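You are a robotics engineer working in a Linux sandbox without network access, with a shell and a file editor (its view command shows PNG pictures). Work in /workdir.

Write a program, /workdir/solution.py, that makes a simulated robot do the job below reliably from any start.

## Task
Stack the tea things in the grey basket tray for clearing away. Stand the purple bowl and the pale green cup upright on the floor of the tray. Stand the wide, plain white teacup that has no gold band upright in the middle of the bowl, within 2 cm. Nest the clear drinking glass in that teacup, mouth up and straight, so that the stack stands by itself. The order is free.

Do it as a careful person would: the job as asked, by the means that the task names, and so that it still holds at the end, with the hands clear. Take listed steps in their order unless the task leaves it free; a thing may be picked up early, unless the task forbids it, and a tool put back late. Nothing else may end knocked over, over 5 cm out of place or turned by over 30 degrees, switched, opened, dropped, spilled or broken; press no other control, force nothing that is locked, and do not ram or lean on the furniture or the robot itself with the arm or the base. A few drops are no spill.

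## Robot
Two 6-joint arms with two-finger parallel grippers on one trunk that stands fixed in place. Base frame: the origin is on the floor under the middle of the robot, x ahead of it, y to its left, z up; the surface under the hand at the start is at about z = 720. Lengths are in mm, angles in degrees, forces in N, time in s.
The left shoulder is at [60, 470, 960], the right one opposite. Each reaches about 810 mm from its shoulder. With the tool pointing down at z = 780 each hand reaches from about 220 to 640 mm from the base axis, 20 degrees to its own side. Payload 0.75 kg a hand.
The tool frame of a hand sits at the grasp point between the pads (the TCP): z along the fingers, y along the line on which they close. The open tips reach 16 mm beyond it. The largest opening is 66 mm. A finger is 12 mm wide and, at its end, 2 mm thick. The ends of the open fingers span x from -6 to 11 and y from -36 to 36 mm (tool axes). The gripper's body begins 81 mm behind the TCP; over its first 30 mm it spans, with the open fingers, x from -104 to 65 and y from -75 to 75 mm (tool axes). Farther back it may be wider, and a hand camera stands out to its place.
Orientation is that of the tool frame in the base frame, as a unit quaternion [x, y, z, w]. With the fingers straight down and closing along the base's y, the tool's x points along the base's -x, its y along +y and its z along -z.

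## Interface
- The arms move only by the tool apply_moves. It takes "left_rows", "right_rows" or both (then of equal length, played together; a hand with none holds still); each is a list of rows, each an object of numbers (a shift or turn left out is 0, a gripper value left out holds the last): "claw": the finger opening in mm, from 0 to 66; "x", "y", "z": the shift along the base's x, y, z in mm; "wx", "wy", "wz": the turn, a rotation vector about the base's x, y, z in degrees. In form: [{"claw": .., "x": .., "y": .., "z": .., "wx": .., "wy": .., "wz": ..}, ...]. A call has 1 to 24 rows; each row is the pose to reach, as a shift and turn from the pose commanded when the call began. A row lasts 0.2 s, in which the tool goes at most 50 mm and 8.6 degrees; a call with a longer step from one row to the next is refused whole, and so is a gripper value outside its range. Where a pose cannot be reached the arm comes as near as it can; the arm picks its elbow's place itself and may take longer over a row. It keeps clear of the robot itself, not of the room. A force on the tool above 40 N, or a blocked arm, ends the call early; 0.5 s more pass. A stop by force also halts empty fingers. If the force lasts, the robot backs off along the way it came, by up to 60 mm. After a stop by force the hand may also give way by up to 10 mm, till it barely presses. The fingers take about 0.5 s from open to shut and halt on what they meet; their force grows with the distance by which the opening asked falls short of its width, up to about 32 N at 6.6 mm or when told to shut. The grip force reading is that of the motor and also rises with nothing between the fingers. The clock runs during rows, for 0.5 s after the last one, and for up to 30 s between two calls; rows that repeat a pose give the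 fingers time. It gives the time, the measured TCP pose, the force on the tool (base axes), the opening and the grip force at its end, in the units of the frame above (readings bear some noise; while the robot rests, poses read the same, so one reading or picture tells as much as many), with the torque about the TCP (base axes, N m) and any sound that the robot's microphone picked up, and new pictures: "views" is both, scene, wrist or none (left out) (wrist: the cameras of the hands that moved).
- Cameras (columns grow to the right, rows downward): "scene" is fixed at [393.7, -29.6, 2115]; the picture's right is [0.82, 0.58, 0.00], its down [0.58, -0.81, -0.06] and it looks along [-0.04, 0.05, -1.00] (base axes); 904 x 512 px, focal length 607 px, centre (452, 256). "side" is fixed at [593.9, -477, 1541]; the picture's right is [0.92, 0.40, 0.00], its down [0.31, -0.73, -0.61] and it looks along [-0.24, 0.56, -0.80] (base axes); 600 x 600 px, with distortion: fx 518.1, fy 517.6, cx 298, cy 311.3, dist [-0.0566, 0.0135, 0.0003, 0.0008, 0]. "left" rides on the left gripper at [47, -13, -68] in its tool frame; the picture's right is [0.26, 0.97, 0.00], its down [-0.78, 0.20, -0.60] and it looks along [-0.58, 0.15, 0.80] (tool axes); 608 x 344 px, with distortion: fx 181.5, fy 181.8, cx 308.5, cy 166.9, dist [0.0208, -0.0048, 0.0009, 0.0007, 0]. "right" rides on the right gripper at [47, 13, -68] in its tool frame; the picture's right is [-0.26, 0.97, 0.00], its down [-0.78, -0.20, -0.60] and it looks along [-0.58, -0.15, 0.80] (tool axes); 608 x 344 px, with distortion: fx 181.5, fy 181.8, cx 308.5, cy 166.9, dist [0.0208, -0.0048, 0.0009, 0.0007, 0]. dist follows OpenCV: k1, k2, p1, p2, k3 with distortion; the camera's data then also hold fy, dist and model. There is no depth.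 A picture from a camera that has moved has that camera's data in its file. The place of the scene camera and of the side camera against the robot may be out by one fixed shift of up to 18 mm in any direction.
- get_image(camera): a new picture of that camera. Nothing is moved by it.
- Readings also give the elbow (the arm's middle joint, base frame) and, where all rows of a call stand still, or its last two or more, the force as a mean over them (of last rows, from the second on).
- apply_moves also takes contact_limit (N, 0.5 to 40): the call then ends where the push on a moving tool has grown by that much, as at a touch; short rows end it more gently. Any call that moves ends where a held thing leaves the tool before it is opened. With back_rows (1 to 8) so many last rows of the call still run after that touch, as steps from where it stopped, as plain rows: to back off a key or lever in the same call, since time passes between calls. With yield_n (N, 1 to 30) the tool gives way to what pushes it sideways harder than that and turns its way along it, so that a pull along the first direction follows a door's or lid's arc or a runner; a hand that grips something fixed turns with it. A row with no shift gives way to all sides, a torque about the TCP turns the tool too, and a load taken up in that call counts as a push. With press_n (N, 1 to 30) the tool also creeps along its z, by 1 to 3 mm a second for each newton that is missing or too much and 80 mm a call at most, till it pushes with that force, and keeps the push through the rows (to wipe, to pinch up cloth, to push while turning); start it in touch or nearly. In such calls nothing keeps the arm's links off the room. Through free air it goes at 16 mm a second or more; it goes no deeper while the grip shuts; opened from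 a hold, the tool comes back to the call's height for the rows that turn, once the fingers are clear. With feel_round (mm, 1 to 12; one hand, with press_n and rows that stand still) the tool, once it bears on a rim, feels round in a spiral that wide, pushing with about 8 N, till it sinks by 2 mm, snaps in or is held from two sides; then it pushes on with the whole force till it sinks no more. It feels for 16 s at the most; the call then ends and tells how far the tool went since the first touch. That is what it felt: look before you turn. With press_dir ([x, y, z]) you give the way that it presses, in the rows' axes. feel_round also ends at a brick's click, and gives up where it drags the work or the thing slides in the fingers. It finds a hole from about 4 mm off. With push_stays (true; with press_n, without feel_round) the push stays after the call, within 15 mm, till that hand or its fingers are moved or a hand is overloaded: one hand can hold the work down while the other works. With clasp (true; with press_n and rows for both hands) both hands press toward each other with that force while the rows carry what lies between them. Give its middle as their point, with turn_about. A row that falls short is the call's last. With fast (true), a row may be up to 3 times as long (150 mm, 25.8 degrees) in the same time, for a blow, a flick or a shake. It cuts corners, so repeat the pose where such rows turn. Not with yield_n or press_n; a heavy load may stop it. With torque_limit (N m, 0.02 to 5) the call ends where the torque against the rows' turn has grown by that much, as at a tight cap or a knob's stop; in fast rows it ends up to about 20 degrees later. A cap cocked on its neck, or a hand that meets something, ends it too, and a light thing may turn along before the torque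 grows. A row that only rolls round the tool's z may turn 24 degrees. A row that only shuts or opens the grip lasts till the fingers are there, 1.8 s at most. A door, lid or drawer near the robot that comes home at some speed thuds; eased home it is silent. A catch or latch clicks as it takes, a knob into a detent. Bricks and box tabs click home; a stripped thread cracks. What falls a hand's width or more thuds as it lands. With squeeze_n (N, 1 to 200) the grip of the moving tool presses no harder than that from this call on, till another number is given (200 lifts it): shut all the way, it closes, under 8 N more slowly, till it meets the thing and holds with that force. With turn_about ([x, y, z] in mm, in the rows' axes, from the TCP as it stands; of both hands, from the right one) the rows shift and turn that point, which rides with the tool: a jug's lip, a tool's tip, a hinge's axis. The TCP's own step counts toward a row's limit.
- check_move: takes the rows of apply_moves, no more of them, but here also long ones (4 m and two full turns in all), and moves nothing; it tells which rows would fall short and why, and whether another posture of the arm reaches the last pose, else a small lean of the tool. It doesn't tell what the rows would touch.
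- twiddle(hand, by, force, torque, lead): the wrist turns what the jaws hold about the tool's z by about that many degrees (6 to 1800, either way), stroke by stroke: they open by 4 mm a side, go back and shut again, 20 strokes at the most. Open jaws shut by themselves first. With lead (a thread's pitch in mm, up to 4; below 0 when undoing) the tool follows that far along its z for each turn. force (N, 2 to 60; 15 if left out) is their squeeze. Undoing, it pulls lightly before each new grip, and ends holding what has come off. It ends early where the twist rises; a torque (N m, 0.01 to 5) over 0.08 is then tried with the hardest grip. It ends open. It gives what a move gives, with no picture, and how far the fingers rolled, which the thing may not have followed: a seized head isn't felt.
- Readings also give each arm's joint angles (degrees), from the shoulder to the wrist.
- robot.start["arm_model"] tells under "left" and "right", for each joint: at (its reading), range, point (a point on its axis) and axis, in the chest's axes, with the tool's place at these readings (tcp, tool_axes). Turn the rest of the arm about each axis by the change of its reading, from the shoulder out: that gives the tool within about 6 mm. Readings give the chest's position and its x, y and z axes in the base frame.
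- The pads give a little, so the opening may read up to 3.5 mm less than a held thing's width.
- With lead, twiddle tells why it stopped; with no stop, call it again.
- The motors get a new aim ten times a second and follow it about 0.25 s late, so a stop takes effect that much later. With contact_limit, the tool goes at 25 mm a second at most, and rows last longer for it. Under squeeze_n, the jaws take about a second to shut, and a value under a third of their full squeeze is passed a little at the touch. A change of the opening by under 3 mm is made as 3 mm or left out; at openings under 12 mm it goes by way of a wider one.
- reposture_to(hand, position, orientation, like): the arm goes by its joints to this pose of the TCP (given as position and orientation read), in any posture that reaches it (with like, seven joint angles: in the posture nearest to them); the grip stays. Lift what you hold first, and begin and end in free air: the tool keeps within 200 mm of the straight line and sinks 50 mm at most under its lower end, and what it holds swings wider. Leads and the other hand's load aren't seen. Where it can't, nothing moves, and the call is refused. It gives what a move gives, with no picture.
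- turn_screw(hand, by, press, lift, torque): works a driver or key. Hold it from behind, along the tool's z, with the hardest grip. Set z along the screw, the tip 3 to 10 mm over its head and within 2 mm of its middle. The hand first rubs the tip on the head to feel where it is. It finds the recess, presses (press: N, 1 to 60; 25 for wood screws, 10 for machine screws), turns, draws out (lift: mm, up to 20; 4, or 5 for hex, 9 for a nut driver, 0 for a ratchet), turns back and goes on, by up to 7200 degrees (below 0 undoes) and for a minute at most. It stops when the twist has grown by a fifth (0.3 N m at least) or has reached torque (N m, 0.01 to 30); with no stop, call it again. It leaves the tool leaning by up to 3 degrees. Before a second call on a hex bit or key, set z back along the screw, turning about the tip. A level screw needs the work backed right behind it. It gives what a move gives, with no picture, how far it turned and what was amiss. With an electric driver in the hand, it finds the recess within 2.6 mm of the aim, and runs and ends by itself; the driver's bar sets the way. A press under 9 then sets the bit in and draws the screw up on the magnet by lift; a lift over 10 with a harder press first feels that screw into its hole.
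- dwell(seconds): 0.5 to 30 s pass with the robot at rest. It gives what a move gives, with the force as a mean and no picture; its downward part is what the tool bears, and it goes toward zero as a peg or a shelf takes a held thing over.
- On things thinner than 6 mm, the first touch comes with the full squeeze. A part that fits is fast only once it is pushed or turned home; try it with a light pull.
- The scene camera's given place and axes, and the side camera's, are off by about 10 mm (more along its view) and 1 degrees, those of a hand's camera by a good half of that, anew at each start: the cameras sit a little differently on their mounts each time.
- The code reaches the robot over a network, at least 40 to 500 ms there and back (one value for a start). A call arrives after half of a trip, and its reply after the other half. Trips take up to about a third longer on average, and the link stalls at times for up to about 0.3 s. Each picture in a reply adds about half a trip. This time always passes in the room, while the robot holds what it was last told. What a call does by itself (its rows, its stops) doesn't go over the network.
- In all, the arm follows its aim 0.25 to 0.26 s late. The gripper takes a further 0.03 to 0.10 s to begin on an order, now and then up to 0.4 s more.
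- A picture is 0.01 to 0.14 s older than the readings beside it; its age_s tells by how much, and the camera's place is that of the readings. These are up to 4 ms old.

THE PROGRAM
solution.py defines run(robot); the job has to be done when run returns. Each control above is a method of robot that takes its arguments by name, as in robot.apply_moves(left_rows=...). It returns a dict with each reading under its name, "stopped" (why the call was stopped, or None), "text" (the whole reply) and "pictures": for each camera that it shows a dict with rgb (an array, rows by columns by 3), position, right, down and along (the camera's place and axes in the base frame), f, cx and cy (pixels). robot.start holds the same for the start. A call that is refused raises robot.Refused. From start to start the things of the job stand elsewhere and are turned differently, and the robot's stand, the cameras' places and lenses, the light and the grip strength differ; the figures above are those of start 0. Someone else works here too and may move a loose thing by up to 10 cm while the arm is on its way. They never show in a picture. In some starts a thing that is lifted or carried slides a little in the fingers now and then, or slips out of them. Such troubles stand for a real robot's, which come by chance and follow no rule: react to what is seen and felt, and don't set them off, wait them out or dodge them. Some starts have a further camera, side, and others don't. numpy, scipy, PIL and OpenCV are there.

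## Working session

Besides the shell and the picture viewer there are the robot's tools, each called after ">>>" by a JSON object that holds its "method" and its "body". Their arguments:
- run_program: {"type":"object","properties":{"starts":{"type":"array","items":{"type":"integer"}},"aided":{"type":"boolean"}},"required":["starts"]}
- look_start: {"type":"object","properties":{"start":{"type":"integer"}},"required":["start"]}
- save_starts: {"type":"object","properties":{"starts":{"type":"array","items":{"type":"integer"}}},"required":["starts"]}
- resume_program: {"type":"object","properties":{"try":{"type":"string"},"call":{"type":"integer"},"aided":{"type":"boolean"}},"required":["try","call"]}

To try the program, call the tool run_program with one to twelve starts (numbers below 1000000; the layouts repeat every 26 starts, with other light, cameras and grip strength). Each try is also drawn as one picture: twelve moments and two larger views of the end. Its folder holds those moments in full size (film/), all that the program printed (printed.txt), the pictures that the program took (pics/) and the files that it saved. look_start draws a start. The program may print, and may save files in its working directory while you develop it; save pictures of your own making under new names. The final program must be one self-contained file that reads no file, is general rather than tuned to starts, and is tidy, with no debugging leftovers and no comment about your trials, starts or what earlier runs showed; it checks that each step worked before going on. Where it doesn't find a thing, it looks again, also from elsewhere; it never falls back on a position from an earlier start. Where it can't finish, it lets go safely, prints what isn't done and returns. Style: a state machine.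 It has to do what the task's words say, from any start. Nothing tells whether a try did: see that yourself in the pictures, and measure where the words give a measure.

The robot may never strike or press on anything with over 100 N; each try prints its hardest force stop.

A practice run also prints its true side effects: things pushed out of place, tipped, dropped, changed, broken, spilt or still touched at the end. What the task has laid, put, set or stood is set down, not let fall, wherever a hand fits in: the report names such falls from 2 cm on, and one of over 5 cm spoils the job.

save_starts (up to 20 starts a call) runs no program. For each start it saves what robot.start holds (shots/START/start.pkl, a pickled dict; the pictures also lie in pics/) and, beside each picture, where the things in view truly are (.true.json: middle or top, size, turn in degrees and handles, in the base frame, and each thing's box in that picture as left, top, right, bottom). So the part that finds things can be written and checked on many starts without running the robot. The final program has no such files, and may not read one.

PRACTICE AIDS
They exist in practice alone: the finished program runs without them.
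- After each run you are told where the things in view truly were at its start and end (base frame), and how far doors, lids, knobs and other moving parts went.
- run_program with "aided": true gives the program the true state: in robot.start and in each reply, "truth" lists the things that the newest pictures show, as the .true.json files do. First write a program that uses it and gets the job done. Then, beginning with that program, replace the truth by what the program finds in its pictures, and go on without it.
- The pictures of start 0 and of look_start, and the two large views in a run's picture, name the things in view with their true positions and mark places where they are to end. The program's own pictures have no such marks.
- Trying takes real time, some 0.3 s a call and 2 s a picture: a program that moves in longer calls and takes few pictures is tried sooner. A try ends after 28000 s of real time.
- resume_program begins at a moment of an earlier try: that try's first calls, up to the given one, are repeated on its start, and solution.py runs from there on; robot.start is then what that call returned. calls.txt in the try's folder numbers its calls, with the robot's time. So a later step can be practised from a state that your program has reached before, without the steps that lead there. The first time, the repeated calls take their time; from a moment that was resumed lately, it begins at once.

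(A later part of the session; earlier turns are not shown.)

```bash
cd /workdir && ls && wc -l src/*.py && cat mk.py && cat topple.py && cat runs/028_start3/trace.txt | tail -80
```

```text
ba.py
cands.pkl
cap.py
devtools.py
e1.py
e2.py
e3.py
e4.py
e5.py
e6.py
e7.py
ed.py
exp_head.py
extra.py
f1.py
f2.py
f3.py
f3a.txt
f3b.txt
fault.py
fing.pkl
fitdev.py
g1.py
g2.py
g3.py
geo.py
gr.py
h1.py
h2.py
h3.py
h4.py
hs.py
k1.py
k2.py
k3.py
k4.py
k5.py
keys.txt
kin.py
lg.py
lg2.py
lib.py
mk.py
mkkeys.py
mks.sh
mont.py
noside.py
old
ov.py
pics
replay.py
runs
shot.py
shots
sl.py
snap.py
solution.py
src
st.py
stage.py
stage_t.py
stageplan.py
start0
t1.py
t10.py
t11.py
t12.py
t2.py
t3.py
t4.py
t5.py
t6.py
t7.py
t8.py
t9.py
topple.py
tv.py
v
views.pkl
views2.pkl
x1.py
  174 src/p1_geometry.py
  122 src/p2_shapes.py
  303 src/p3_vision.py
   86 src/p4_scan.py
  169 src/p5_arm.py
  251 src/p6_world.py
  168 src/p7_plan.py
  359 src/p8_job.py
 1632 total
import sys,glob
src=''.join(open(f).read() for f in sorted(glob.glob('/workdir/src/p*.py')))
extra=''.join(open(f).read() for f in sys.argv[1:])
open('/workdir/lib.py','w').write(src)
open('/workdir/solution.py','w').write(src+extra)


# ---- practice only: tip the glass over, so that the recovery can be worked on
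_done=[False]; _way=[None]; _lift,_plan=Job.lift,Job.plan; SEED=globals().get('SEED',0)
def plan(s):
    r=_plan(s)
    if s.name!='glass' or _done[0]: return r
    w=s.world; g=w.pose('glass'); rng=np.random.default_rng(SEED+int(abs(np.sum(s.robot.start['left_position'])*10)))
    for _ in range(300):
        way=rng.uniform(0,360); d=heading(way)
        ends=np.array([g.p+d*k+UP*35+np.cross(UP,d)*e for k in (60,100,135) for e in (-20,20)])
        if w.room(ends,'glass')<19.9 or any(w.inside(e+d*15,'tray') for e in ends): continue
        o=[]
        for side,flip,sg in product((-90,90),(-1,1),(-1,1)):
            grip=SHAPES['glass'].grip(way+side-g.numbers()[5],flip,sg*26,0.5); tool=g@grip
            if tool.R[:,2]@d<0: continue
            T=turn(np.cross(UP,d)*46); piv=g.p+d*27
            o.append((hand_cost(w,s.arm,'glass',tool,30)+s.arm.strain(Pose(piv+T@(tool.p-piv),T@tool.R)),grip))
        c,grip=min(o,key=lambda x:x[0])
        if c<25: break
    s.grip=grip; _way[0]=way
    return r
def lift(s):
    if s.name!='glass' or _done[0]: return _lift(s)
    _done[0]=True; w,arm=s.world,s.arm; g=s.hanging(); d=heading(_way[0]); piv=g.p+d*27
    for a in (23,46):
        T=turn(np.cross(UP,d)*a); s.bring(Pose(piv+T@(g.p-piv)+UP*3,T@g.R),8)
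    arm.grip(36); arm.back_off(45); arm.grip(0); arm.go(g.shifted(UP*70)@s.held.inverse(),14)
    tr('STAGED way %.0f'%_way[0],g.p,REC[0].truth.get('glass'))
    raise Trouble('staged fall')
Job.lift,Job.plan=lift,plan
178   fit#174 scene tray 160/1.00 bowl 69/1.00 teacup 36/1.00 cup 31/1.00 glass 16/0.19
178   fit#175 scene tray 160/1.00 bowl 69/1.00 teacup 36/1.00 cup 31/1.00
179   fit#176 side tray 185/0.96 bowl 73/0.93 teacup 42/0.88 cup 39/0.90 glass 65/0.15
179   fit#177 side tray 185/0.96 bowl 73/0.93 teacup 42/0.88 cup 39/0.90
179   fit#178 scene glass 75/0.39 glass 84/0.54
179   guess glass [ 260.  -110.   722.9    0.     0.     0. ] -> 0.45 [ 260.  -111.1  722.4   -0.4    0.1   -0. ]
179   fit#179 scene glass 18/0.22 glass 22/0.32
179   guess glass [ 347.5 -118.7  747.2  -17.7  -83.1    0. ] -> 0.21 [ 344.9 -116.8  747.2  -14.7  -83.7    2.1]
179   fit#180 scene glass 24/0.12 glass 28/0.39
179   guess glass [ 348.7 -107.6  747.2   -0.   -85.    -0. ] -> 0.20 [ 346.8 -105.   747.2   -0.1  -85.    -0.1]
179   fit#181 scene glass 28/0.29 glass 33/0.33
179   guess glass [ 283.4 -107.6  747.2    0.    85.    -0. ] -> 0.25 [ 284.7 -100.9  747.2    4.2   85.    -2.8]
179   fit#182 scene glass 43/0.26 glass 49/0.41
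179   guess glass [ 234.6 -250.9  747.2  -84.5   -8.9    0. ] -> 0.28 [ 232.3 -247.5  747.3  -85.1   -5.4   -2.4]
179   fit#183 scene glass 37/0.24 glass 76/0.24
179   guess glass [ 188.6 -156.4  747.2   17.7   83.1   -0. ] -> 0.18 [ 186.7 -158.8  747.1   11.1   84.4    4.5]
179  locate glass 2 False [ 265.  -107.6  747.2    0.2   85.    -0.1] TRUE [ 311. -328.  695.] tilt 84 yaw -6.0
179 == plan glass cpu 44
179 !! TROUBLE plan no grip on the drinking glass will do
179 == recover glass cpu 44
179 == choose glass cpu 44
180   fit#184 scene tray 160/1.00 bowl 67/1.00 teacup 36/1.00 cup 31/1.00 glass 29/0.17
180   fit#185 scene tray 160/1.00 bowl 69/1.00 teacup 36/1.00 cup 31/1.00
181   fit#186 side tray 185/0.96 bowl 73/0.93 teacup 42/0.88 cup 39/0.90 glass 63/0.16
181   fit#187 side tray 185/0.96 bowl 73/0.93 teacup 42/0.88 cup 39/0.90
181   fit#188 scene glass 75/0.37 glass 86/0.50
181   guess glass [ 260.  -110.   722.8    0.     0.     0. ] -> 0.42 [ 260.6 -110.   722.3    0.    -0.3   -0. ]
181   fit#189 scene glass 18/0.11 glass 23/0.30
181   guess glass [ 347.5 -118.7  747.2  -17.7  -83.1    0. ] -> 0.15 [ 343.4 -116.5  747.2  -15.2  -83.6    1.7]
181   fit#190 scene glass 34/0.38 glass 39/0.46
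181   guess glass [ 324.7 -101.6  747.2   -0.   -85.    -0. ] -> 0.36 [314.6 -99.  747.2  -4.  -85.   -2.7]
181   fit#191 scene glass 23/0.26 glass 26/0.23
181   guess glass [ 295.4 -107.6  747.2    0.    85.    -0. ] -> 0.18 [ 298.7 -103.3  747.2    3.    85.    -2.1]
181   fit#192 scene glass 43/0.28 glass 49/0.45
181   guess glass [ 234.6 -250.9  747.2  -84.5   -8.9    0. ] -> 0.31 [ 232.5 -246.6  747.2  -85.    -4.7   -2.8]
181   fit#193 scene glass 26/0.38 glass 38/0.29
181   guess glass [401.5 -90.4 747.2  17.7 -83.1   0. ] -> 0.26 [401.7 -96.1 747.2  12.4 -84.2  -3.6]
181  locate glass 2 False [ 265.  -107.6  747.2    0.2   85.    -0.1] TRUE [ 311. -328.  695.] tilt 84 yaw -6.0
181 == plan glass cpu 46
181 !! TROUBLE plan no grip on the drinking glass will do
181 == recover glass cpu 47
181 == choose glass cpu 47
182   fit#194 scene tray 158/1.00 bowl 69/1.00 teacup 36/1.00 cup 31/1.00 glass 16/0.06
182   fit#195 scene tray 160/1.00 bowl 69/1.00 teacup 36/1.00 cup 31/1.00
183   fit#196 side tray 185/0.96 bowl 73/0.93 teacup 42/0.90 cup 39/0.90 glass 63/0.11
183   fit#197 side tray 185/0.96 bowl 73/0.93 teacup 42/0.90 cup 39/0.90
183   fit#198 scene glass 75/0.37 glass 84/0.55
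183   guess glass [ 260.  -110.   722.8    0.     0.     0. ] -> 0.45 [ 259.9 -110.8  722.3   -0.4    0.2    0. ]
183   fit#199 scene glass 19/0.00 glass 23/0.22
183   guess glass [ 347.5 -118.7  747.2  -17.7  -83.1    0. ] -> 0.06 [ 345.9 -114.4  747.2  -12.9  -84.1    3.3]
183   fit#200 scene glass 26/0.08 glass 30/0.43
183   guess glass [ 348.7 -107.6  747.2   -0.   -85.    -0. ] -> 0.20 [ 346.1 -103.3  747.2    1.2  -85.     0.8]
183   fit#201 scene glass 18/0.28 glass 23/0.17
183   guess glass [ 289.4 -107.6  747.2    0.    85.    -0. ] -> 0.15 [ 289.3 -106.7  747.2   -1.4   85.     1. ]
183   fit#202 scene glass 36/0.28 glass 74/0.24
183   guess glass [ 188.6 -156.4  747.2   17.7   83.1   -0. ] -> 0.20 [ 187.2 -157.3  747.1   11.7   84.3    4.1]
183   fit#203 scene glass 42/0.48 glass 49/0.31
183   guess glass [ 234.6 -250.9  747.2  -84.5   -8.9    0. ] -> 0.32 [ 231.2 -246.4  747.   -85.6    2.5   -7.7]
183  locate glass 2 False [ 265.  -107.6  747.2    0.2   85.    -0.1] TRUE [ 311. -328.  695.] tilt 84 yaw -6.0
183 == plan glass cpu 49
183 !! TROUBLE plan no grip on the drinking glass will do
183 == recover glass cpu 50
183 == choose glass cpu 50
184   fit#204 scene tray 160/1.00 bowl 69/1.00 teacup 36/1.00 cup 31/1.00 glass 18/0.11
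184   fit#205 scene tray 160/1.00 bowl 69/1.00 teacup 36/1.00 cup 31/1.00
185   fit#206 side tray 185/0.96 bowl 74/0.93 teacup 42/0.93 cup 39/0.90 glass 61/0.18
185   fit#207 side tray 185/0.96 bowl 73/0.93 teacup 42/0.93 cup 39/0.90
185   fit#208 scene glass 75/0.32 glass 84/0.52
185   guess glass [ 260.  -110.   722.8    0.     0.     0. ] -> 0.41 [ 260.  -110.7  722.    -0.4   -0.1   -0. ]
185   fit#209 scene glass 18/0.11 glass 22/0.27
185   guess glass [ 347.5 -118.7  747.2  -17.7  -83.1    0. ] -> 0.14 [ 345.4 -114.6  747.2  -12.8  -84.2    3.4]
185   fit#210 scene glass 16/0.19 glass 25/0.32
185   guess glass [ 283.4 -107.6  747.2    0.    85.    -0. ] -> 0.20 [ 284.2 -110.   747.2   -4.7   85.     3.2]
185   fit#211 scene glass 22/0.23 glass 29/0.38
185   guess glass [ 348.7 -107.6  747.2   -0.   -85.    -0. ] -> 0.25 [ 346.7 -104.9  747.2    0.5  -85.     0.3]
185   fit#212 scene glass 34/0.18 glass 73/0.21
185   guess glass [ 188.6 -156.4  747.2   17.7   83.1   -0. ] -> 0.14 [ 187.2 -152.9  747.3   14.1   84.     2.5]
185   fit#213 scene glass 42/0.48 glass 48/0.27
185   guess glass [ 234.6 -250.9  747.2  -84.5   -8.9    0. ] -> 0.30 [ 231.  -246.4  747.   -85.6    3.1   -8.1]
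185  locate glass 2 False [ 265.  -107.6  747.2    0.2   85.    -0.1] TRUE [ 311. -328.  695.] tilt 84 yaw -6.0
```

```bash
cd /workdir && grep -n "STAGED" -A90 runs/028_start3/trace.txt | cut -c1-220 | head -150; ls runs/028_start3 runs/028_start3/film | head -50
```

```text
288:150 STAGED way 270 [ 326.5 -237.   720.6] {'name': 'drinking glass', 'centre': [311.0, -328.0, 751.0], 'size': [72.0, 70.0, 108.0], 'yaw': -6.0, 'tilt': 84, 'foot_top_z': [695.0, 806.0]}
289-150 == recover glass cpu 23
290-151   move right [ 361.3 -214.4  925.6] v 8 err [-0.6  0.6 -0.6 -0.   0.1 -0. ] F [-10.4 -12.4  -2.9] w 0.0 elb 84 j6 -42 
291-151 == retrace glass cpu 23
292-153   move right [ 332.5 -236.8  922.2] v 30 err [ 0.3  0.2  2.5 -0.5 -0.5 -0.2] F [12.2  9.7 -0.7] w 52.3 elb 102 j6 36 
293-154   fit#104 right tray 27/1.00 bowl 51/0.94 teacup 45/0.87 cup 0/0.00
294-156   move right [ 351.3 -283.8  936.4] v 30 err [ 0.7 -0.1  2.1  0.  -0.3  0.2] F [13.3  8.3  0.2] w 52.3 elb 114 j6 -59 
295-157   fit#105 right tray 59/0.98 bowl 30/0.83 teacup 17/1.00 cup 24/0.92
296-157 == choose glass cpu 23
297-159   move right [ 270. -450. 1040.] v 30 err [-0.3  1.9  0.1  0.1  0.  -0.2] F [ 2.1  1.6 -8.2] w 52.3 elb 120 j6 5 
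298-160   fit#106 scene tray 160/1.00 bowl 77/1.00 teacup 36/0.89 cup 31/1.00
299-161   fit#107 side tray 185/0.95 bowl 76/0.79 teacup 41/0.68 cup 38/0.84
300-161   fit#108 right glass 33/0.21 glass 40/0.05 glass 74/0.57 glass 86/0.28
301-161   guess glass [305. -10. 737.   0.   0.   0.] -> 0.23 [305.4 -11.9 734.5  -0.9  -4.2   0. ]
302-161   fit#109 right glass 28/0.36 glass 9/0.22 glass 20/0.05 glass 66/0.17
303-161   guess glass [ 260.4 -110.4  747.2    0.    85.    -0. ] -> 0.14 [ 255.5 -104.5  747.     1.6   84.8   -1.1]
304-161   fit#110 right glass 19/0.05 glass 8/0.50 glass 28/0.18 glass 34/0.29
305-161   guess glass [ 367.7 -104.4  747.2   -0.   -85.    -0. ] -> 0.17 [ 361.6 -106.   747.1   -4.7  -85.    -3.2]
306-161   fit#111 right glass 29/0.21 glass 20/0.10 glass 17/0.18 glass 23/0.26
307-161   guess glass [ 297.6 -115.5  747.2  -17.7   83.1   -0. ] -> 0.13 [ 293.9 -109.   747.2   -4.1   86.1   -9.3]
308-161   fit#112 right glass 22/0.09 glass 8/0.50 glass 26/0.15 glass 68/0.18
309-161   guess glass [261.6 -93.2 747.2  17.7  83.1  -0. ] -> 0.12 [ 256.1 -100.9  746.9    4.2   85.7    9.3]
310-161   fit#113 right glass 19/0.11 glass 9/0.44 glass 30/0.23 glass 34/0.15
311-161   guess glass [ 360.5 -115.5  747.2  -17.7  -83.1    0. ] -> 0.14 [ 362.9 -111.1  747.2  -12.5  -84.3    3.5]
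312-161  locate glass 4 False [ 326.  -236.4  789.4   -0.1   -0.4    0.1] TRUE [ 311. -328.  695.] tilt 84 yaw -6.0
313-161 == seek glass cpu 26
314-162   move left [ 400.4  259.8 1002.2] v 30 err [ 0.6 -0.9 -6.8  0.6  0.8 -0.3] F [-15.5  11.7  -4.9] w 51.7 elb 75 j6 -1 
315-163   fit#114 left tray 83/0.96 bowl 68/0.97 teacup 51/0.84 cup 0/0.00
316-164   move left [ 270.  450. 1040.] v 30 err [-0.3  1.5  1.3  0.2  0.1 -0. ] F [11.3 -1.3  3.7] w 51.7 elb 120 j6 5 
317-164   fit#115 left glass 0/0.00
318-164   guess glass [ 391.7 -206.4  747.2   -0.   -85.    -0. ] -> -0.05 [ 391.7 -206.4  747.2   -0.   -85.    -0. ]
319-164   fit#116 left glass 0/0.00
320-164   guess glass [ 390.5 -189.2  747.2   17.7  -83.1    0. ] -> -0.05 [ 390.5 -189.2  747.2   17.7  -83.1    0. ]
321-164   guess glass [ 284.4 -206.4  747.2    0.    85.    -0. ] -> -0.05 [ 284.4 -206.4  747.2    0.    85.    -0. ]
322-164   guess glass [ 285.6 -211.5  747.2  -17.7   83.1   -0. ] -> -0.05 [ 285.6 -211.5  747.2  -17.7   83.1   -0. ]
323-164   guess glass [ 378.5 -265.5  747.2  -17.7  -83.1    0. ] -> -0.05 [ 378.5 -265.5  747.2  -17.7  -83.1   -0. ]
324-164  locate glass 1 False [ 326.  -236.4  789.4   -0.1   -0.4    0.1] TRUE [ 311. -328.  695.] tilt 84 yaw -6.0
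325-165   move right [ 400.4 -259.8 1002.2] v 30 err [-0.5  0.2 -5.4 -0.1  0.5  0.1] F [-15.5  -8.3  -5.6] w 52.3 elb 77 j6 -1 
326-166   fit#117 right tray 66/0.91 bowl 55/0.91 teacup 40/0.82 cup 0/0.00
327-167   move right [ 270. -450. 1040.] v 30 err [-0.2 -0.8  2.3 -0.2 -0.1  0. ] F [12.1  2.1  3.7] w 52.3 elb 120 j6 4 
328-167   fit#118 right glass 92/0.29
329-167   guess glass [ 380. -315.  720.    0.    0.    0.] -> 0.24 [ 380.2 -314.7  720.3   -1.4    1.    -0. ]
330-167   fit#119 right glass 34/0.62
331-167   guess glass [ 260.4 -110.4  747.2    0.    85.    -0. ] -> 0.52 [ 265.  -107.6  747.2    0.2   85.    -0.1]
332-167   fit#120 right glass 50/0.54
333-167   guess glass [ 342.5 -109.5  747.2  -17.7  -83.1    0. ] -> 0.46 [ 346.6 -104.8  747.2  -17.9  -83.1   -0.1]
334-167   fit#121 right glass 33/0.61
335-167   guess glass [367.7 -98.4 747.2  -0.  -85.   -0. ] -> 0.51 [372.6 -93.5 747.1  -0.  -85.   -0. ]
336-167   fit#122 right glass 18/0.56
337-167   guess glass [267.6 -93.2 747.2  17.7  83.1  -0. ] -> 0.31 [267.3 -89.7 747.2  16.1  83.5   1.1]
338-167   fit#123 right glass 28/0.46
339-167   guess glass [ 267.6 -109.5  747.2  -17.7   83.1   -0. ] -> 0.37 [ 264.7 -103.2  747.2  -15.4   83.6   -1.6]
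340-167  locate glass 1 True [ 265.  -107.6  747.2    0.2   85.    -0.1] TRUE [ 311. -328.  695.] tilt 84 yaw -6.0
341-167 == plan glass cpu 27
342-167 !! TROUBLE plan no grip on the drinking glass will do
343-167 == recover glass cpu 28
344-167 == choose glass cpu 28
345-168   fit#124 scene tray 160/1.00 bowl 69/1.00 teacup 37/0.97 cup 31/1.00 glass 17/0.12
346-168   fit#125 scene tray 160/1.00 bowl 69/1.00 teacup 37/0.97 cup 31/1.00
347-169   fit#126 side tray 185/0.95 bowl 74/0.89 teacup 42/0.71 cup 38/0.87 glass 61/0.16
348-169   fit#127 side tray 185/0.95 bowl 73/0.89 teacup 42/0.71 cup 38/0.87
349-169   fit#128 scene glass 75/0.37 glass 85/0.51
350-169   guess glass [ 260.  -110.   722.9    0.     0.     0. ] -> 0.43 [ 259.9 -110.1  722.3   -0.     0.    -0. ]
351-169   fit#129 scene glass 18/0.11 glass 23/0.30
352-169   guess glass [ 347.5 -118.7  747.2  -17.7  -83.1    0. ] -> 0.15 [ 346.2 -113.6  747.2  -11.2  -84.5    4.4]
353-169   fit#130 scene glass 24/0.08 glass 31/0.45
354-169   guess glass [ 348.7 -107.6  747.2   -0.   -85.    -0. ] -> 0.23 [ 346.6 -103.5  747.2    2.4  -85.     1.6]
355-169   fit#131 scene glass 18/0.22 glass 24/0.21
356-169   guess glass [ 289.4 -107.6  747.2    0.    85.    -0. ] -> 0.15 [ 288.8 -109.   747.2   -4.4   85.     3. ]
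357-169   fit#132 scene glass 41/0.46 glass 48/0.25
358-169   guess glass [ 234.6 -250.9  747.2  -84.5   -8.9    0. ] -> 0.29 [ 231.1 -245.9  747.   -85.6    2.9   -8. ]
359-169   fit#133 scene glass 26/0.31 glass 35/0.26
360-169   guess glass [401.5 -90.4 747.2  17.7 -83.1   0. ] -> 0.22 [ 409.7 -100.8  747.2    8.2  -85.2   -6.5]
361-169  locate glass 2 False [ 265.  -107.6  747.2    0.2   85.    -0.1] TRUE [ 311. -328.  695.] tilt 84 yaw -6.0
362-169 == plan glass cpu 30
363-169 !! TROUBLE plan no grip on the drinking glass will do
364-169 == recover glass cpu 31
365-169 == choose glass cpu 31
366-170   fit#134 scene tray 160/1.00 bowl 69/1.00 teacup 36/1.00 cup 31/1.00 glass 17/0.12
367-170   fit#135 scene tray 160/1.00 bowl 69/1.00 teacup 36/1.00 cup 31/1.00
368-171   fit#136 side tray 185/0.96 bowl 74/0.91 teacup 41/0.68 cup 38/0.87 glass 61/0.16
369-171   fit#137 side tray 185/0.96 bowl 73/0.90 teacup 41/0.68 cup 38/0.87
370-171   fit#138 scene glass 75/0.35 glass 85/0.53
371-171   guess glass [ 260.  -110.   722.9    0.     0.     0. ] -> 0.43 [ 260.4 -110.2  722.5    0.3    0.2   -0. ]
372-171   fit#139 scene glass 18/0.17 glass 23/0.26
373-171   guess glass [ 347.5 -118.7  747.2  -17.7  -83.1    0. ] -> 0.15 [ 344.  -116.7  747.2  -15.1  -83.7    1.8]
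374-171   fit#140 scene glass 25/0.12 glass 31/0.39
375-171   guess glass [ 348.7 -107.6  747.2   -0.   -85.    -0. ] -> 0.20 [ 346.3 -103.5  747.1    2.   -85.     1.3]
376-171   fit#141 scene glass 16/0.12 glass 25/0.32
377-171   guess glass [ 283.4 -107.6  747.2    0.    85.    -0. ] -> 0.18 [ 283.5 -109.3  747.2   -3.3   85.     2.2]
378-171   fit#142 scene glass 42/0.48 glass 48/0.29
runs/028_start3:
calls.txt
film
film.png
log.pkl
over.pkl
pics
printed.txt
snaps.pkl
solution.py
trace.txt

runs/028_start3/film:
00_0s.png
01_25s.png
02_70s.png
03_93s.png
04_116s.png
05_157s.png
06_198s.png
07_274s.png
08_327s.png
09_366s.png
10_387s.png
11_391s.png
```

```bash
cd /workdir && cat src/p1_geometry.py src/p2_shapes.py src/p3_vision.py
```

```text
"""Stack the tea things in the tray.

Each vessel is found by its rim, fitted to the pictures' edges, pinched by its wall and set down under
the eye of the hand's camera. The same fits tell how far the arms' readings and the cameras are out.
Lengths are in mm and angles in degrees.
"""
from functools import lru_cache
from itertools import product

import cv2
import numpy as np
from scipy.ndimage import map_coordinates, maximum_filter
from scipy.spatial.distance import cdist
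from scipy.spatial.transform import Rotation

RAD = np.pi / 180
UP = np.array([0.0, 0.0, 1.0])
DOWN = np.diag([-1.0, 1.0, -1.0])
TABLE_Z = 720.0
CLEAR_Z = 885.0
HANDS = {"left": 1, "right": -1}


class Trouble(Exception):
    """A step has not worked."""


# ---------------------------------------------------------------- geometry

def turn(vector):
    """Rotation matrix of a rotation vector in degrees."""
    return cv2.Rodrigues(np.asarray(vector, float) * RAD)[0]


def turn_of(matrix):
    return Rotation.from_matrix(matrix).as_rotvec(degrees=True)


def unit(v):
    return v / (np.linalg.norm(v, axis=-1, keepdims=True) + 1e-12)


def heading(degrees):
    return np.array([np.cos(degrees * RAD), np.sin(degrees * RAD), 0.0])


def bearing(v):
    return np.arctan2(v[1], v[0]) / RAD


def wrap(degrees):
    return (degrees + 180.0) % 360.0 - 180.0


def between(a, b, count):
    share = np.linspace(0, 1, count).reshape((-1,) + (1,) * np.ndim(a))
    return a + share * (b - a)


def squared(matrix):
    """The rotation nearest to a matrix of rounded axes."""
    u, _, vt = np.linalg.svd(matrix)
    return u @ vt


class Pose:
    """A rigid placement: p is its origin, the columns of R are its axes."""

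    def __init__(self, p, R=None):
        self.p = np.array(p, float)
        self.R = np.eye(3) if R is None else np.array(R, float)

    @classmethod
    def of(cls, numbers):
        """From x, y, z, lean about x, lean about y and yaw."""
        return cls(numbers[:3], turn([numbers[3], numbers[4], 0]) @ turn(UP * numbers[5]))

    def numbers(self):
        return np.r_[self.p, self.lean()[:2], bearing(self.upright().R[:, 0])]

    def rates(self):
        """The shift and the turn that go with each of this pose's numbers, as columns."""
        numbers = self.numbers()
        return np.transpose([self.error_to(Pose.of(numbers + step / 10)) * 10 for step in np.eye(6)])

    def lean(self):
        """The rotation vector that takes the vertical to this pose's z."""
        return unit(np.cross(UP, self.R[:, 2])) * np.arccos(np.clip(self.R[2, 2], -1, 1)) / RAD

    def tilt(self):
        return np.linalg.norm(self.lean())

    def upright(self):
        return Pose(self.p, turn(-self.lean()) @ self.R)

    def __matmul__(self, other):
        return Pose(self.p + self.R @ other.p, self.R @ other.R)

    def inverse(self):
        return Pose(-self.R.T @ self.p, self.R.T)

    def out(self, points):
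        return points @ self.R.T + self.p

    def into(self, points):
        return (points - self.p) @ self.R

    def shifted(self, shift):
        return Pose(self.p + shift, self.R)

    def at_height(self, z):
        return Pose([self.p[0], self.p[1], z], self.R)

    def error_to(self, other):
        """The shift and the turn that take this pose to another."""
        return np.r_[other.p - self.p, turn_of(other.R @ self.R.T)]


class Chain:
    """The kinematics of one arm, from the robot's own arm model."""

    def __init__(self, model, chest):
        self.used = [i for i, axis in enumerate(model["axis"]) if np.linalg.norm(axis) > 0.5]
        self.at = np.array(model["at"])[self.used]
        self.range = np.array(model["range"])[self.used]
        self.points = chest.out(np.array(model["point"])[self.used])
        self.axes = unit(np.array(model["axis"])[self.used]) @ chest.R.T
        self.tool = chest @ Pose(model["tcp"], squared(np.array(model["tool_axes"]).T))
        self.shoulder, elbow, wrist = self.points[[1, 2, 4]]
        self.reach = np.linalg.norm(elbow - self.shoulder) + np.linalg.norm(wrist - elbow)
        self.wrist = self.tool.into(wrist)

    def forward(self, joints):
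        """The tool's pose, and its shift and turn for each degree of each joint."""
        R, t, points, axes = np.eye(3), np.zeros(3), [], []
        for point, axis, angle in zip(self.points, self.axes, joints - self.at):
            points.append(R @ point + t)
            axes.append(R @ axis)
            step = turn(axis * angle)
            t, R = t + R @ (point - step @ point), R @ step
        tool = Pose(t, R) @ self.tool
        return tool, np.hstack([np.cross(axes, tool.p - points) * RAD, axes]).T

    def inverse(self, pose):
        """The joints that reach a pose with the elbow up, or None."""
        if np.linalg.norm(pose.out(self.wrist) - self.shoulder) > self.reach:
            return None
        joints = self.at.copy()
        for free in (5, 6):
            for _ in range(25):
                tool, jacobian = self.forward(joints)
                error = tool.error_to(pose)
                if free == 5:
                    error[3:] = np.cross(tool.R[:, 2], pose.R[:, 2]) / RAD
                    jacobian[3:] -= np.outer(tool.R[:, 2], tool.R[:, 2] @ jacobian[3:])
                if np.abs(error).max() < (1.0 if free == 5 else 0.02):
                    break
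                step = np.linalg.lstsq(jacobian[:, :free], error, rcond=1e-4)[0]
                joints[:free] += step * min(1.0, 30 / np.abs(step).max())
            else:
                return None
            if free == 5:
                joints[5] += turn_of(pose.R @ tool.R.T) @ self.forward(joints)[1][3:, 5]
        return wrap(joints)

    def follow(self, joints, poses):
        """The joints along a way of poses that starts near the given joints."""
        track = []
        for pose in poses:
            for _ in range(2):
                tool, jacobian = self.forward(joints)
                joints = joints + np.clip(np.linalg.lstsq(jacobian, tool.error_to(pose), rcond=1e-3)[0], -15, 15)
            track.append(joints)
        return np.array(track)


# ------------------------------------------------------------------ shapes

class Shape:
    """An open vessel: rings of (radius, height) from the rim down, round a point or a rectangle.

    seat: how high over its foot a thing stands in it. handle: how far its handle reaches along its x.
    pinch: the radius and the lean of its wall at the rim, and how deep the fingers take it.
    looks: the lowest and highest contrast to what is round it, greenness and blueness.
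    lying: its tilt when it has fallen over. waist: a height at which it fits between the open fingers.
    """

    STEPS = 72

    def __init__(self, label, rings, seat=0, core=(0, 0), handle=0, flange=0, channel="light",
                 pinch=None, looks=None, lying=None, waist=None):
        self.label, self.seat, self.handle, self.flange = label, seat, handle, flange
        self.channel, self.pinch, self.looks, self.lying, self.waist = channel, pinch, looks, lying, waist
        self.rings, self.core = np.array(rings, float), np.array(core, float)
        self.radius, self.height = self.rings[0]
        self.clear = channel == "clear"
        self.least_support = 0.42 if self.clear else 0.5
        self.points = np.vstack([self.ring(*ring) for ring in self.rings])
        corners = self.rings - [1.5, 0]
        if flange:
            corners = np.insert(corners, 1, corners[0] - [flange, 0], 0)
        self.profile = between(corners[:-1], corners[1:], 24).reshape(-1, 2)
        arc = np.linspace(-100, 100, 14 if handle else 0) * RAD
        self.handle_points = np.c_[self.radius + (handle - self.radius - 3) * np.cos(arc), 0 * arc,
                                   self.height - 24 + 18 * np.sin(arc)]

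    def ring(self, radius, height, steps=STEPS):
        angles = (np.arange(steps) + 0.5) * 2 * np.pi / steps
        spokes = np.c_[np.cos(angles), np.sin(angles)]
        return np.c_[spokes * radius + np.sign(spokes) * self.core, np.full(steps, height)]

    def spread(self, points):
        """How far points in the shape's own frame lie from its axis or core; below 0 within the core."""
        beyond = np.abs(points[..., :2]) - self.core
        return np.linalg.norm(np.maximum(beyond, 0), axis=-1) + np.minimum(beyond.max(-1), 0)

    def middle(self, pose):
        return pose.out(UP * self.height / 2)

    def radius_at(self, height):
        return np.interp(height, self.rings[::-1, 1], self.rings[::-1, 0])

    def laid(self, point, way):
        """Its pose on its side, with its middle over a point of the table and its mouth pointing that way."""
        axes = turn(heading(way + 90) * self.lying)
        points = self.points @ axes.T
        return Pose(np.r_[point[:2] - points[:, :2].mean(0), TABLE_Z - points[:, 2].min()], axes)

    def gap(self, points, wall=True):
        """The least room between points in the shape's own frame and its wall or handle."""
        near = points[(points[:, 2] < self.height + 20) & (self.spread(points) < self.radius + 50)]
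        gaps = [20.0]
        if len(near) and wall:
            gaps.append(cdist(np.c_[self.spread(near), near[:, 2]], self.profile).min() - 1.5)
        if len(near) and self.handle:
            gaps.append(cdist(near, self.handle_points).min() - 5)
        return min(gaps)

    def grip(self, azimuth, flip, pitch, share):
        """The tool's pose in the shape's own frame with the wall between the fingers, by a share of the depth."""
        radius, lean, depth = self.pinch
        spoke = heading(azimuth)
        axes = turn(np.cross(UP, spoke) * lean) @ turn(UP * (azimuth - 90 * flip)) @ DOWN @ turn([0, pitch, 0])
        down_wall = -(UP + spoke * np.tan(lean * RAD)) * depth * share
        return Pose(spoke * radius + UP * self.height + down_wall, axes) @ Pose([-FINGER_MIDDLE, 0, 0])

    def across(self, pose, flip, pitch):
        """The tool's pose with the fingers either side of the vessel's waist, as it lies."""
        axes = turn(UP * (bearing(pose.R[:, 2]) + 90 + 90 * flip)) @ DOWN @ turn([0, pitch, 0])
        return Pose(pose.out(UP * self.waist), axes) @ Pose([-FINGER_MIDDLE, 0, 0])


def fallen(pose):
    return pose.tilt() > 25


SHAPES = {
    "tray": Shape("grey tray", [(39, 67.5), (23, 3)], seat=3, core=(97, 137.3)),
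    "bowl": Shape("purple bowl", [(88, 78), (62.8, 0)], seat=4, flange=7, channel="purple",
                  pinch=(82.4, 17, 18), looks=[(-9, 9), (-9, -0.1), (0.3, 9)]),
    "teacup": Shape("white teacup", [(44, 61), (41.6, 40), (38.8, 25), (30.4, 12), (22.6, 0)], seat=10,
                    handle=69, lying=58, pinch=(42, 8, 16), looks=[(0, 9), (-0.1, 0.05), (-0.2, 0.15)]),
    "cup": Shape("pale green cup", [(33.7, 69.5), (31.6, 8), (24.6, 0)], handle=62, lying=88,
                 pinch=(31.7, 1, 18), looks=[(-0.2, 9), (0.05, 0.2), (-0.35, 0)]),
    "glass": Shape("drinking glass", [(35.8, 107.7), (27.3, 0)], channel="clear", lying=85, waist=26,
                   pinch=(34, 4.5, 22), looks=[(-0.8, 0.4), (-0.15, 0.15), (-0.3, 0.3)]),
}

# One finger, as x, distance outward from its pad, and z: its two convex parts and its tip's outline.
FINGER = [
    np.array([(7, 0, 16), (7, 3, 16), (-2, 0, 16), (-2, 3, 16),
              (19, 4, -38), (19, 25, -38), (-21, 4, -38), (-21, 22, -38)], float),
    np.array([(20, 4, -36), (20, 24, -36), (27, 6, -48), (27, 27, -48), (22, 7, -62), (22, 27, -62),
              (-21, 4, -38), (-30, 7, -62), (-30, 27, -62)], float),
]
FINGER_TIP = np.array([(14.4, 18.5, -20), (7.1, 3.2, 16), (7.1, 0, 16), (-2.2, 0, 16), (-15.2, 3.5, -20)])
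FINGER_MIDDLE = 2.4
HAND_CAMERA = np.array([47.0, 0.0, -68.0])


def on_finger(points, opening, side):
    return (points + [0, opening / 2, 0]) * [1, side, 1]


def hull_points(corners):
    first, second = np.triu_indices(len(corners), 1)
    return between(corners[first], corners[second], 10).reshape(-1, 3)


@lru_cache(maxsize=None)
def hand_points(opening):
    """Points all over the fingers, the camera and the front of the gripper's body."""
    camera = np.array([(x, y, -55) for x in (30, 70) for y in (-35, 35)], float)
    body = np.array([(x, y, -81) for x in (-104, 65) for y in (-75, 75)], float)
    fingers = [on_finger(hull_points(part), opening, side) for part in FINGER for side in (-1, 1)]
    return np.vstack(fingers + [hull_points(camera), hull_points(body)])


# ------------------------------------------------------------------ vision

class Belief:
    """One Gaussian over named blocks of unknowns: mounts, joint offsets and the things' poses."""

    def __init__(self):
        self.mean, self.cov, self.slot = np.zeros(0), np.zeros((0, 0)), {}

    def __getitem__(self, name):
        return self.mean[self.slot[name]]

    def set(self, name, mean, sigma):
        if name not in self.slot:
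            self.slot[name] = slice(len(self.mean), len(self.mean) + len(sigma))
            self.mean = np.pad(self.mean, (0, len(sigma)))
            self.cov = np.pad(self.cov, (0, len(sigma)))
        slot = self.slot[name]
        self.mean[slot] = mean
        self.cov[slot, :] = self.cov[:, slot] = 0
        self.loosen(name, sigma)

    def loosen(self, name, sigma):
        """Add doubt: one sigma for each unknown, or a matrix whose columns are independent errors."""
        root = np.diag(sigma) if np.ndim(sigma) == 1 else sigma
        self.cov[self.slot[name], self.slot[name]] += root @ root.T

    def save(self):
        return self.mean.copy(), self.cov.copy()

    def restore(self, saved):
        self.mean, self.cov = saved[0].copy(), saved[1].copy()


class View:
    """One picture and the camera that took it."""

    def __init__(self, name, picture):
        self.name = name
        rgb = picture["rgb"].astype(np.float32)
        self.size = np.array(rgb.shape[1::-1])
        self.focal = np.array([picture["f"], picture.get("fy", picture["f"])])
        self.centre = np.array([picture["cx"], picture["cy"]])
        self.dist = np.array(picture.get("dist", np.zeros(5)), float)
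        axes = np.array([picture["right"], picture["down"], picture["along"]], float).T
        self.given = self.pose = Pose(picture["position"], squared(axes))
        self.hidden = np.zeros(rgb.shape[:2], np.uint8)
        self.rgb = cv2.GaussianBlur(rgb, (0, 0), 0.7)
        light, purple = self.rgb.mean(2), self.rgb[..., 2] - self.rgb[..., 1]
        self.channels = {"light": self.rgb[..., 1], "purple": purple + 0.15 * light, "dark": -light,
                         "clear": 100 * np.log(light + 20)}

    def place(self, belief):
        """Put the camera where the belief has it; gives its shift and turn for each unknown."""
        error = belief[self.name]
        self.pose = Pose(self.given.p + error[:3], turn(error[3:]) @ self.given.R)
        jacobian = np.zeros((6, len(belief.mean)))
        jacobian[:, belief.slot[self.name]] = np.eye(6)
        return jacobian

    def project(self, points):
        local = self.pose.into(points)
        flat = local[..., :2] / np.maximum(local[..., 2:], 1e-3)
        x, y = flat[..., 0], flat[..., 1]
        k1, k2, p1, p2, _ = self.dist
        r2 = np.minimum(x * x + y * y, 5.0)
        gain = 1 + k1 * r2 + k2 * r2 * r2
        bent = np.stack([x * gain + 2 * p1 * x * y + p2 * (r2 + 2 * x * x),
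                         y * gain + 2 * p2 * x * y + p1 * (r2 + 2 * y * y)], -1)
        return np.clip(bent * self.focal + self.centre, -9000, 9000)

    def shows(self, pixels):
        inside = ((pixels > 3) & (pixels < self.size - 4)).all(-1)
        index = np.where(inside[..., None], pixels + 0.5, 0).astype(int)
        return inside & (self.hidden[index[..., 1], index[..., 0]] == 0)

    def sample(self, image, pixels):
        return map_coordinates(image, [pixels[..., 1], pixels[..., 0]], order=1, mode="nearest")

    def scale(self, point):
        """Pixels for each mm at a point."""
        return self.focal[0] / np.linalg.norm(point - self.pose.p)

    def overlooks(self, points):
        """Which points the camera looks down on steeply enough to make out a rim."""
        rays = self.pose.p - points
        return np.linalg.norm(rays[..., :2], axis=-1) < 1.45 * rays[..., 2]

    def colours(self, points):
        """The logarithms of the colours at those of the points that are in view, darkest first."""
        pixels = self.project(points)
        columns, rows = (pixels[self.shows(pixels)] + 0.5).astype(int).T
        colours = np.log(self.rgb[rows, columns] + 5)
        return colours[np.argsort(colours.sum(1))]


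class HandView(View):
    """A picture from a hand's camera, whose place follows from the arm's joints."""

    def __init__(self, arm, picture):
        super().__init__(arm.name, picture)
        self.arm, self.joints, self.opening = arm, arm.joints(), arm.opening()
        self.mount = arm.chain.forward(self.joints)[0].inverse() @ self.given

    def place(self, belief):
        self.tool, moves = self.arm.true_pose(self.joints)
        error = belief[self.name + " mount"]
        self.pose = self.tool @ Pose(self.mount.p + error[:3], turn(error[3:]) @ self.mount.R)
        lever = lever_arm(self.pose.p - self.tool.p)
        jacobian = np.zeros((6, len(belief.mean)))
        jacobian[:, belief.slot[self.name + " joints"]] = lever @ moves
        jacobian[:, belief.slot[self.name + " play"]] = lever
        jacobian[:, belief.slot[self.name + " mount"]] = np.kron(np.eye(2), self.tool.R)
        return jacobian

    def finger_points(self, points, side):
        return self.tool.out(on_finger(points, self.opening, side))

    def hide_fingers(self, margin):
        self.hidden[:] = 0
        for side in (-1, 1):
            for part in FINGER:
                pixels = self.project(self.finger_points(hull_points(part), side)).astype(np.int32)
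                cv2.fillConvexPoly(self.hidden, cv2.convexHull(pixels), 1)
        self.hidden = cv2.dilate(self.hidden, np.ones((2 * margin + 1,) * 2, np.uint8))


def lever_arm(offset):
    """What a body's shift and turn at one point come to at a point that lies offset from it."""
    lever = np.eye(6)
    lever[:3, 3:] = np.cross(np.eye(3), offset).T * RAD
    return lever


class Edges:
    """Points on a model's outline as one camera should see them, with their outward normals."""

    SPACING = 4.0

    def __init__(self, view, channel, starts, ends, keep=None, reach=np.inf):
        self.view, self.channel, self.reach = view, channel, reach
        counts = np.maximum(1, np.linalg.norm(ends - starts, axis=1).astype(int))
        segment = np.repeat(np.arange(len(counts)), counts)
        share = np.concatenate([(np.arange(n) + 0.5) / n for n in counts])
        along = (ends - starts)[segment]
        points = starts[segment] + along * share[:, None]
        pixels = view.project(points)
        strides = np.minimum(np.linalg.norm(np.diff(pixels, axis=0), axis=1), self.SPACING)
        chosen = np.r_[True, np.diff(np.r_[0, np.cumsum(strides)] // self.SPACING) > 0]
        chosen &= view.shows(pixels)
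        if keep is not None and chosen.any():
            chosen[chosen] = keep(points[chosen])
        self.points, self.pixels = points[chosen], pixels[chosen]
        self.tangents = unit(view.project(self.points + 0.2 * unit(along[chosen])) - self.pixels)
        self.normals = np.c_[-self.tangents[:, 1], self.tangents[:, 0]]
        self.slopes = np.stack([view.project(self.points + 0.1 * step) - self.pixels
                                for step in np.eye(3)], -1) * 10

    def flow(self, centre):
        """Each point's way in the picture for a shift of the model and a turn about a centre."""
        turning = np.cross((self.points - centre)[:, None], self.slopes) * RAD
        return np.concatenate([self.slopes, turning], -1)

    def find(self, reach):
        """For each point the best falling edge along its normal: offset in pixels and strength.

        In the clear channel an edge may fall or rise.
        """
        reach = min(reach, self.reach)
        steps = np.arange(-reach - 1.5, reach + 1.6, 0.5)
        pixels = self.pixels[:, None] + self.normals[:, None] * steps[:, None]
        image = self.view.channels[self.channel]
        values = sum(self.view.sample(image, pixels + self.tangents[:, None] * aside)
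                     for aside in (-1.5, 0, 1.5)) / 3
        fall, steps = (values[:, :-4] - values[:, 4:]) / 2, steps[3:-3]
        if self.channel == "clear":
            fall = np.abs(fall)
        before, here, after = fall[:, :-2], fall[:, 1:-1], fall[:, 2:]
        peaks = np.where((here >= before) & (here > after), here, 0)
        best = np.argmax(np.sqrt(np.maximum(peaks, 0)) * np.exp(-0.6 * (steps / reach) ** 2), 1)
        rows = np.arange(len(best))
        before, here, after = before[rows, best], here[rows, best], after[rows, best]
        finer = 0.25 * (after - before) / np.maximum(2 * here - before - after, 1e-3)
        return steps[best] + np.clip(finer, -0.5, 0.5), peaks[rows, best]


def blocked(eye, points, shape, pose, margin=2.5):
    """Which of the points the wall of another vessel hides from the eye."""
    eye, points = pose.into(eye), pose.into(points)
    low = np.clip(points[:, 2], 0, None)
    heights = between(np.full(len(points), shape.height + margin), low, 6)
    rays = eye + (points - eye) * ((heights - eye[2]) / (points[:, 2] - eye[2]))[..., None]
    gaps = shape.spread(rays) - shape.radius_at(heights)
    return (low < shape.height + margin) & (gaps.min(0) < margin) & (gaps.max(0) > -margin)


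def outline(view, channel, shape, pose, others):
    """The silhouette of a vessel, without what other vessels hide and without its handle.

    Seen into its mouth, a clear vessel shows both edges of its rim all round as well.
    They are sought close by, to tell them apart.
    """
    rimmed = shape.clear and (not fallen(pose) or unit(pose.into(view.pose.p) - UP * shape.height)[2] > 0.5)
    points = pose.out(shape.points)
    depth = np.maximum(view.pose.p[2] - points[:, 2:], 1.0)
    plan = 1000 * (points[:, :2] - view.pose.p[:2]) / depth
    first = cv2.convexHull(plan.astype(np.float32), returnPoints=False)[:, 0]
    second = np.roll(first, -1)
    wanted = np.ones(len(first), bool)
    if shape.flange:
        wanted = first // shape.STEPS == second // shape.STEPS
    rims = []
    if rimmed:
        wanted = np.maximum(first, second) >= shape.STEPS
        rims = [pose.out(shape.ring(shape.radius - wall, shape.height)) for wall in (0, 2.5)]
    starts = np.vstack([points[first[wanted]]] + rims)
    ends = np.vstack([points[second[wanted]]] + [np.roll(rim, -1, 0) for rim in rims])

    def keep(candidates):
        seen = np.ones(len(candidates), bool)
        for other in others:
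            seen &= ~blocked(view.pose.p, candidates, *other)
        if shape.handle:
            gaps = cdist(view.project(candidates), view.project(pose.out(shape.handle_points))).min(1)
            seen &= gaps > 6 * view.scale(pose.p)
        return seen

    return Edges(view, channel, starts, ends, keep, 3 if rimmed else np.inf)


class Sighting:
    """What one fit made of one model: its points in view, and the share that lie on an edge."""

    def __init__(self, edges):
        offsets, strengths = edges.find(3)
        self.count = len(offsets)
        self.support = np.mean((np.abs(offsets) < 1.3) & (strengths > 3)) if self.count else 0.0

    def good(self, support):
        return self.count >= 12 and self.support >= support


def fit(belief, models, noise=1.5):
    """Move the belief till the models lie on the picture's edges; gives a Sighting for each.

    models() gives, for the belief as it stands, a dict of (edges, flow), flow being each point's way
    in the picture for each unknown.
    """
    prior, information = belief.mean.copy(), np.linalg.inv(belief.cov)
    search(belief, models, prior, information)
    for reach in (7, 5, 3, 2, 2):
        normal, pull = information.copy(), information @ (prior - belief.mean)
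        for edges, flow in models().values():
            offsets, strengths = edges.find(reach)
            rows = np.einsum("nk,nkj->nj", edges.normals, flow)
            weights = np.clip(strengths / 6 - 0.3, 0, 1) / (1 + (offsets / (0.3 * reach)) ** 2) / noise ** 2
            normal += rows.T @ (rows * weights[:, None])
            pull += rows.T @ (weights * offsets)
        belief.mean += np.linalg.solve(normal, pull)
    cov = np.linalg.inv(normal)
    belief.cov = (cov + cov.T) / 2
    return {name: Sighting(edges) for name, (edges, _) in models().items()}


def search(belief, models, prior, information):
    """Draw guesses from the belief, ever closer round the best one, to land near the right edges."""
    random = np.random.default_rng(0)
    root = np.linalg.cholesky(belief.cov)
    scale = 1.2
    while True:
        parts = [(edges, flow[::3] @ root) for edges, flow in models().values() if len(flow)]
        if not parts:
            return
        doubt = scale * max(np.median(np.linalg.norm(flow, axis=(1, 2))) for _, flow in parts)
        if doubt < 1.8:
            return
        flows = np.vstack([flow.reshape(-1, len(prior)) for _, flow in parts])
        _, sizes, ways = np.linalg.svd(flows, full_matrices=False)
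        ways = ways[sizes > 1e-2 * sizes[0]]
        draws = scale * random.standard_normal((1500, len(ways))) @ ways
        draws[0] = 0
        off = belief.mean - prior + draws @ root.T
        score = -0.5 * np.einsum("ki,ki->k", off @ information, off)
        blur = float(np.clip(doubt / 5, 1.2, 5))
        for edges, flow in parts:
            pixels = edges.pixels[::3] + np.einsum("nij,kj->kni", flow, draws, optimize=True)
            score += edge_evidence(edges.view, edges.channel, pixels, edges.normals[::3], blur).sum(1)
        belief.mean += root @ draws[np.argmax(score)]
        scale *= 0.55


def edge_evidence(view, channel, pixels, normals, blur):
    """From -1 to 1, how much the picture has an edge across each normal within about blur pixels."""
    image = view.channels[channel]
    if channel != "clear":
        smooth, step = cv2.GaussianBlur(image, (0, 0), blur), normals * blur
        return np.clip((view.sample(smooth, pixels - step) - view.sample(smooth, pixels + step)) / 25, -0.3, 1)
    down, right = np.gradient(image)
    doubled = (right + 1j * down) ** 2 / (right ** 2 + down ** 2 + 16)
    wanted = (normals[:, 0] + 1j * normals[:, 1]) ** 2
    return 1.5 * sum(view.sample(cv2.GaussianBlur(part(doubled), (0, 0), 0.7 * blur), pixels) * part(wanted)
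                     for part in (np.real, np.imag))
```

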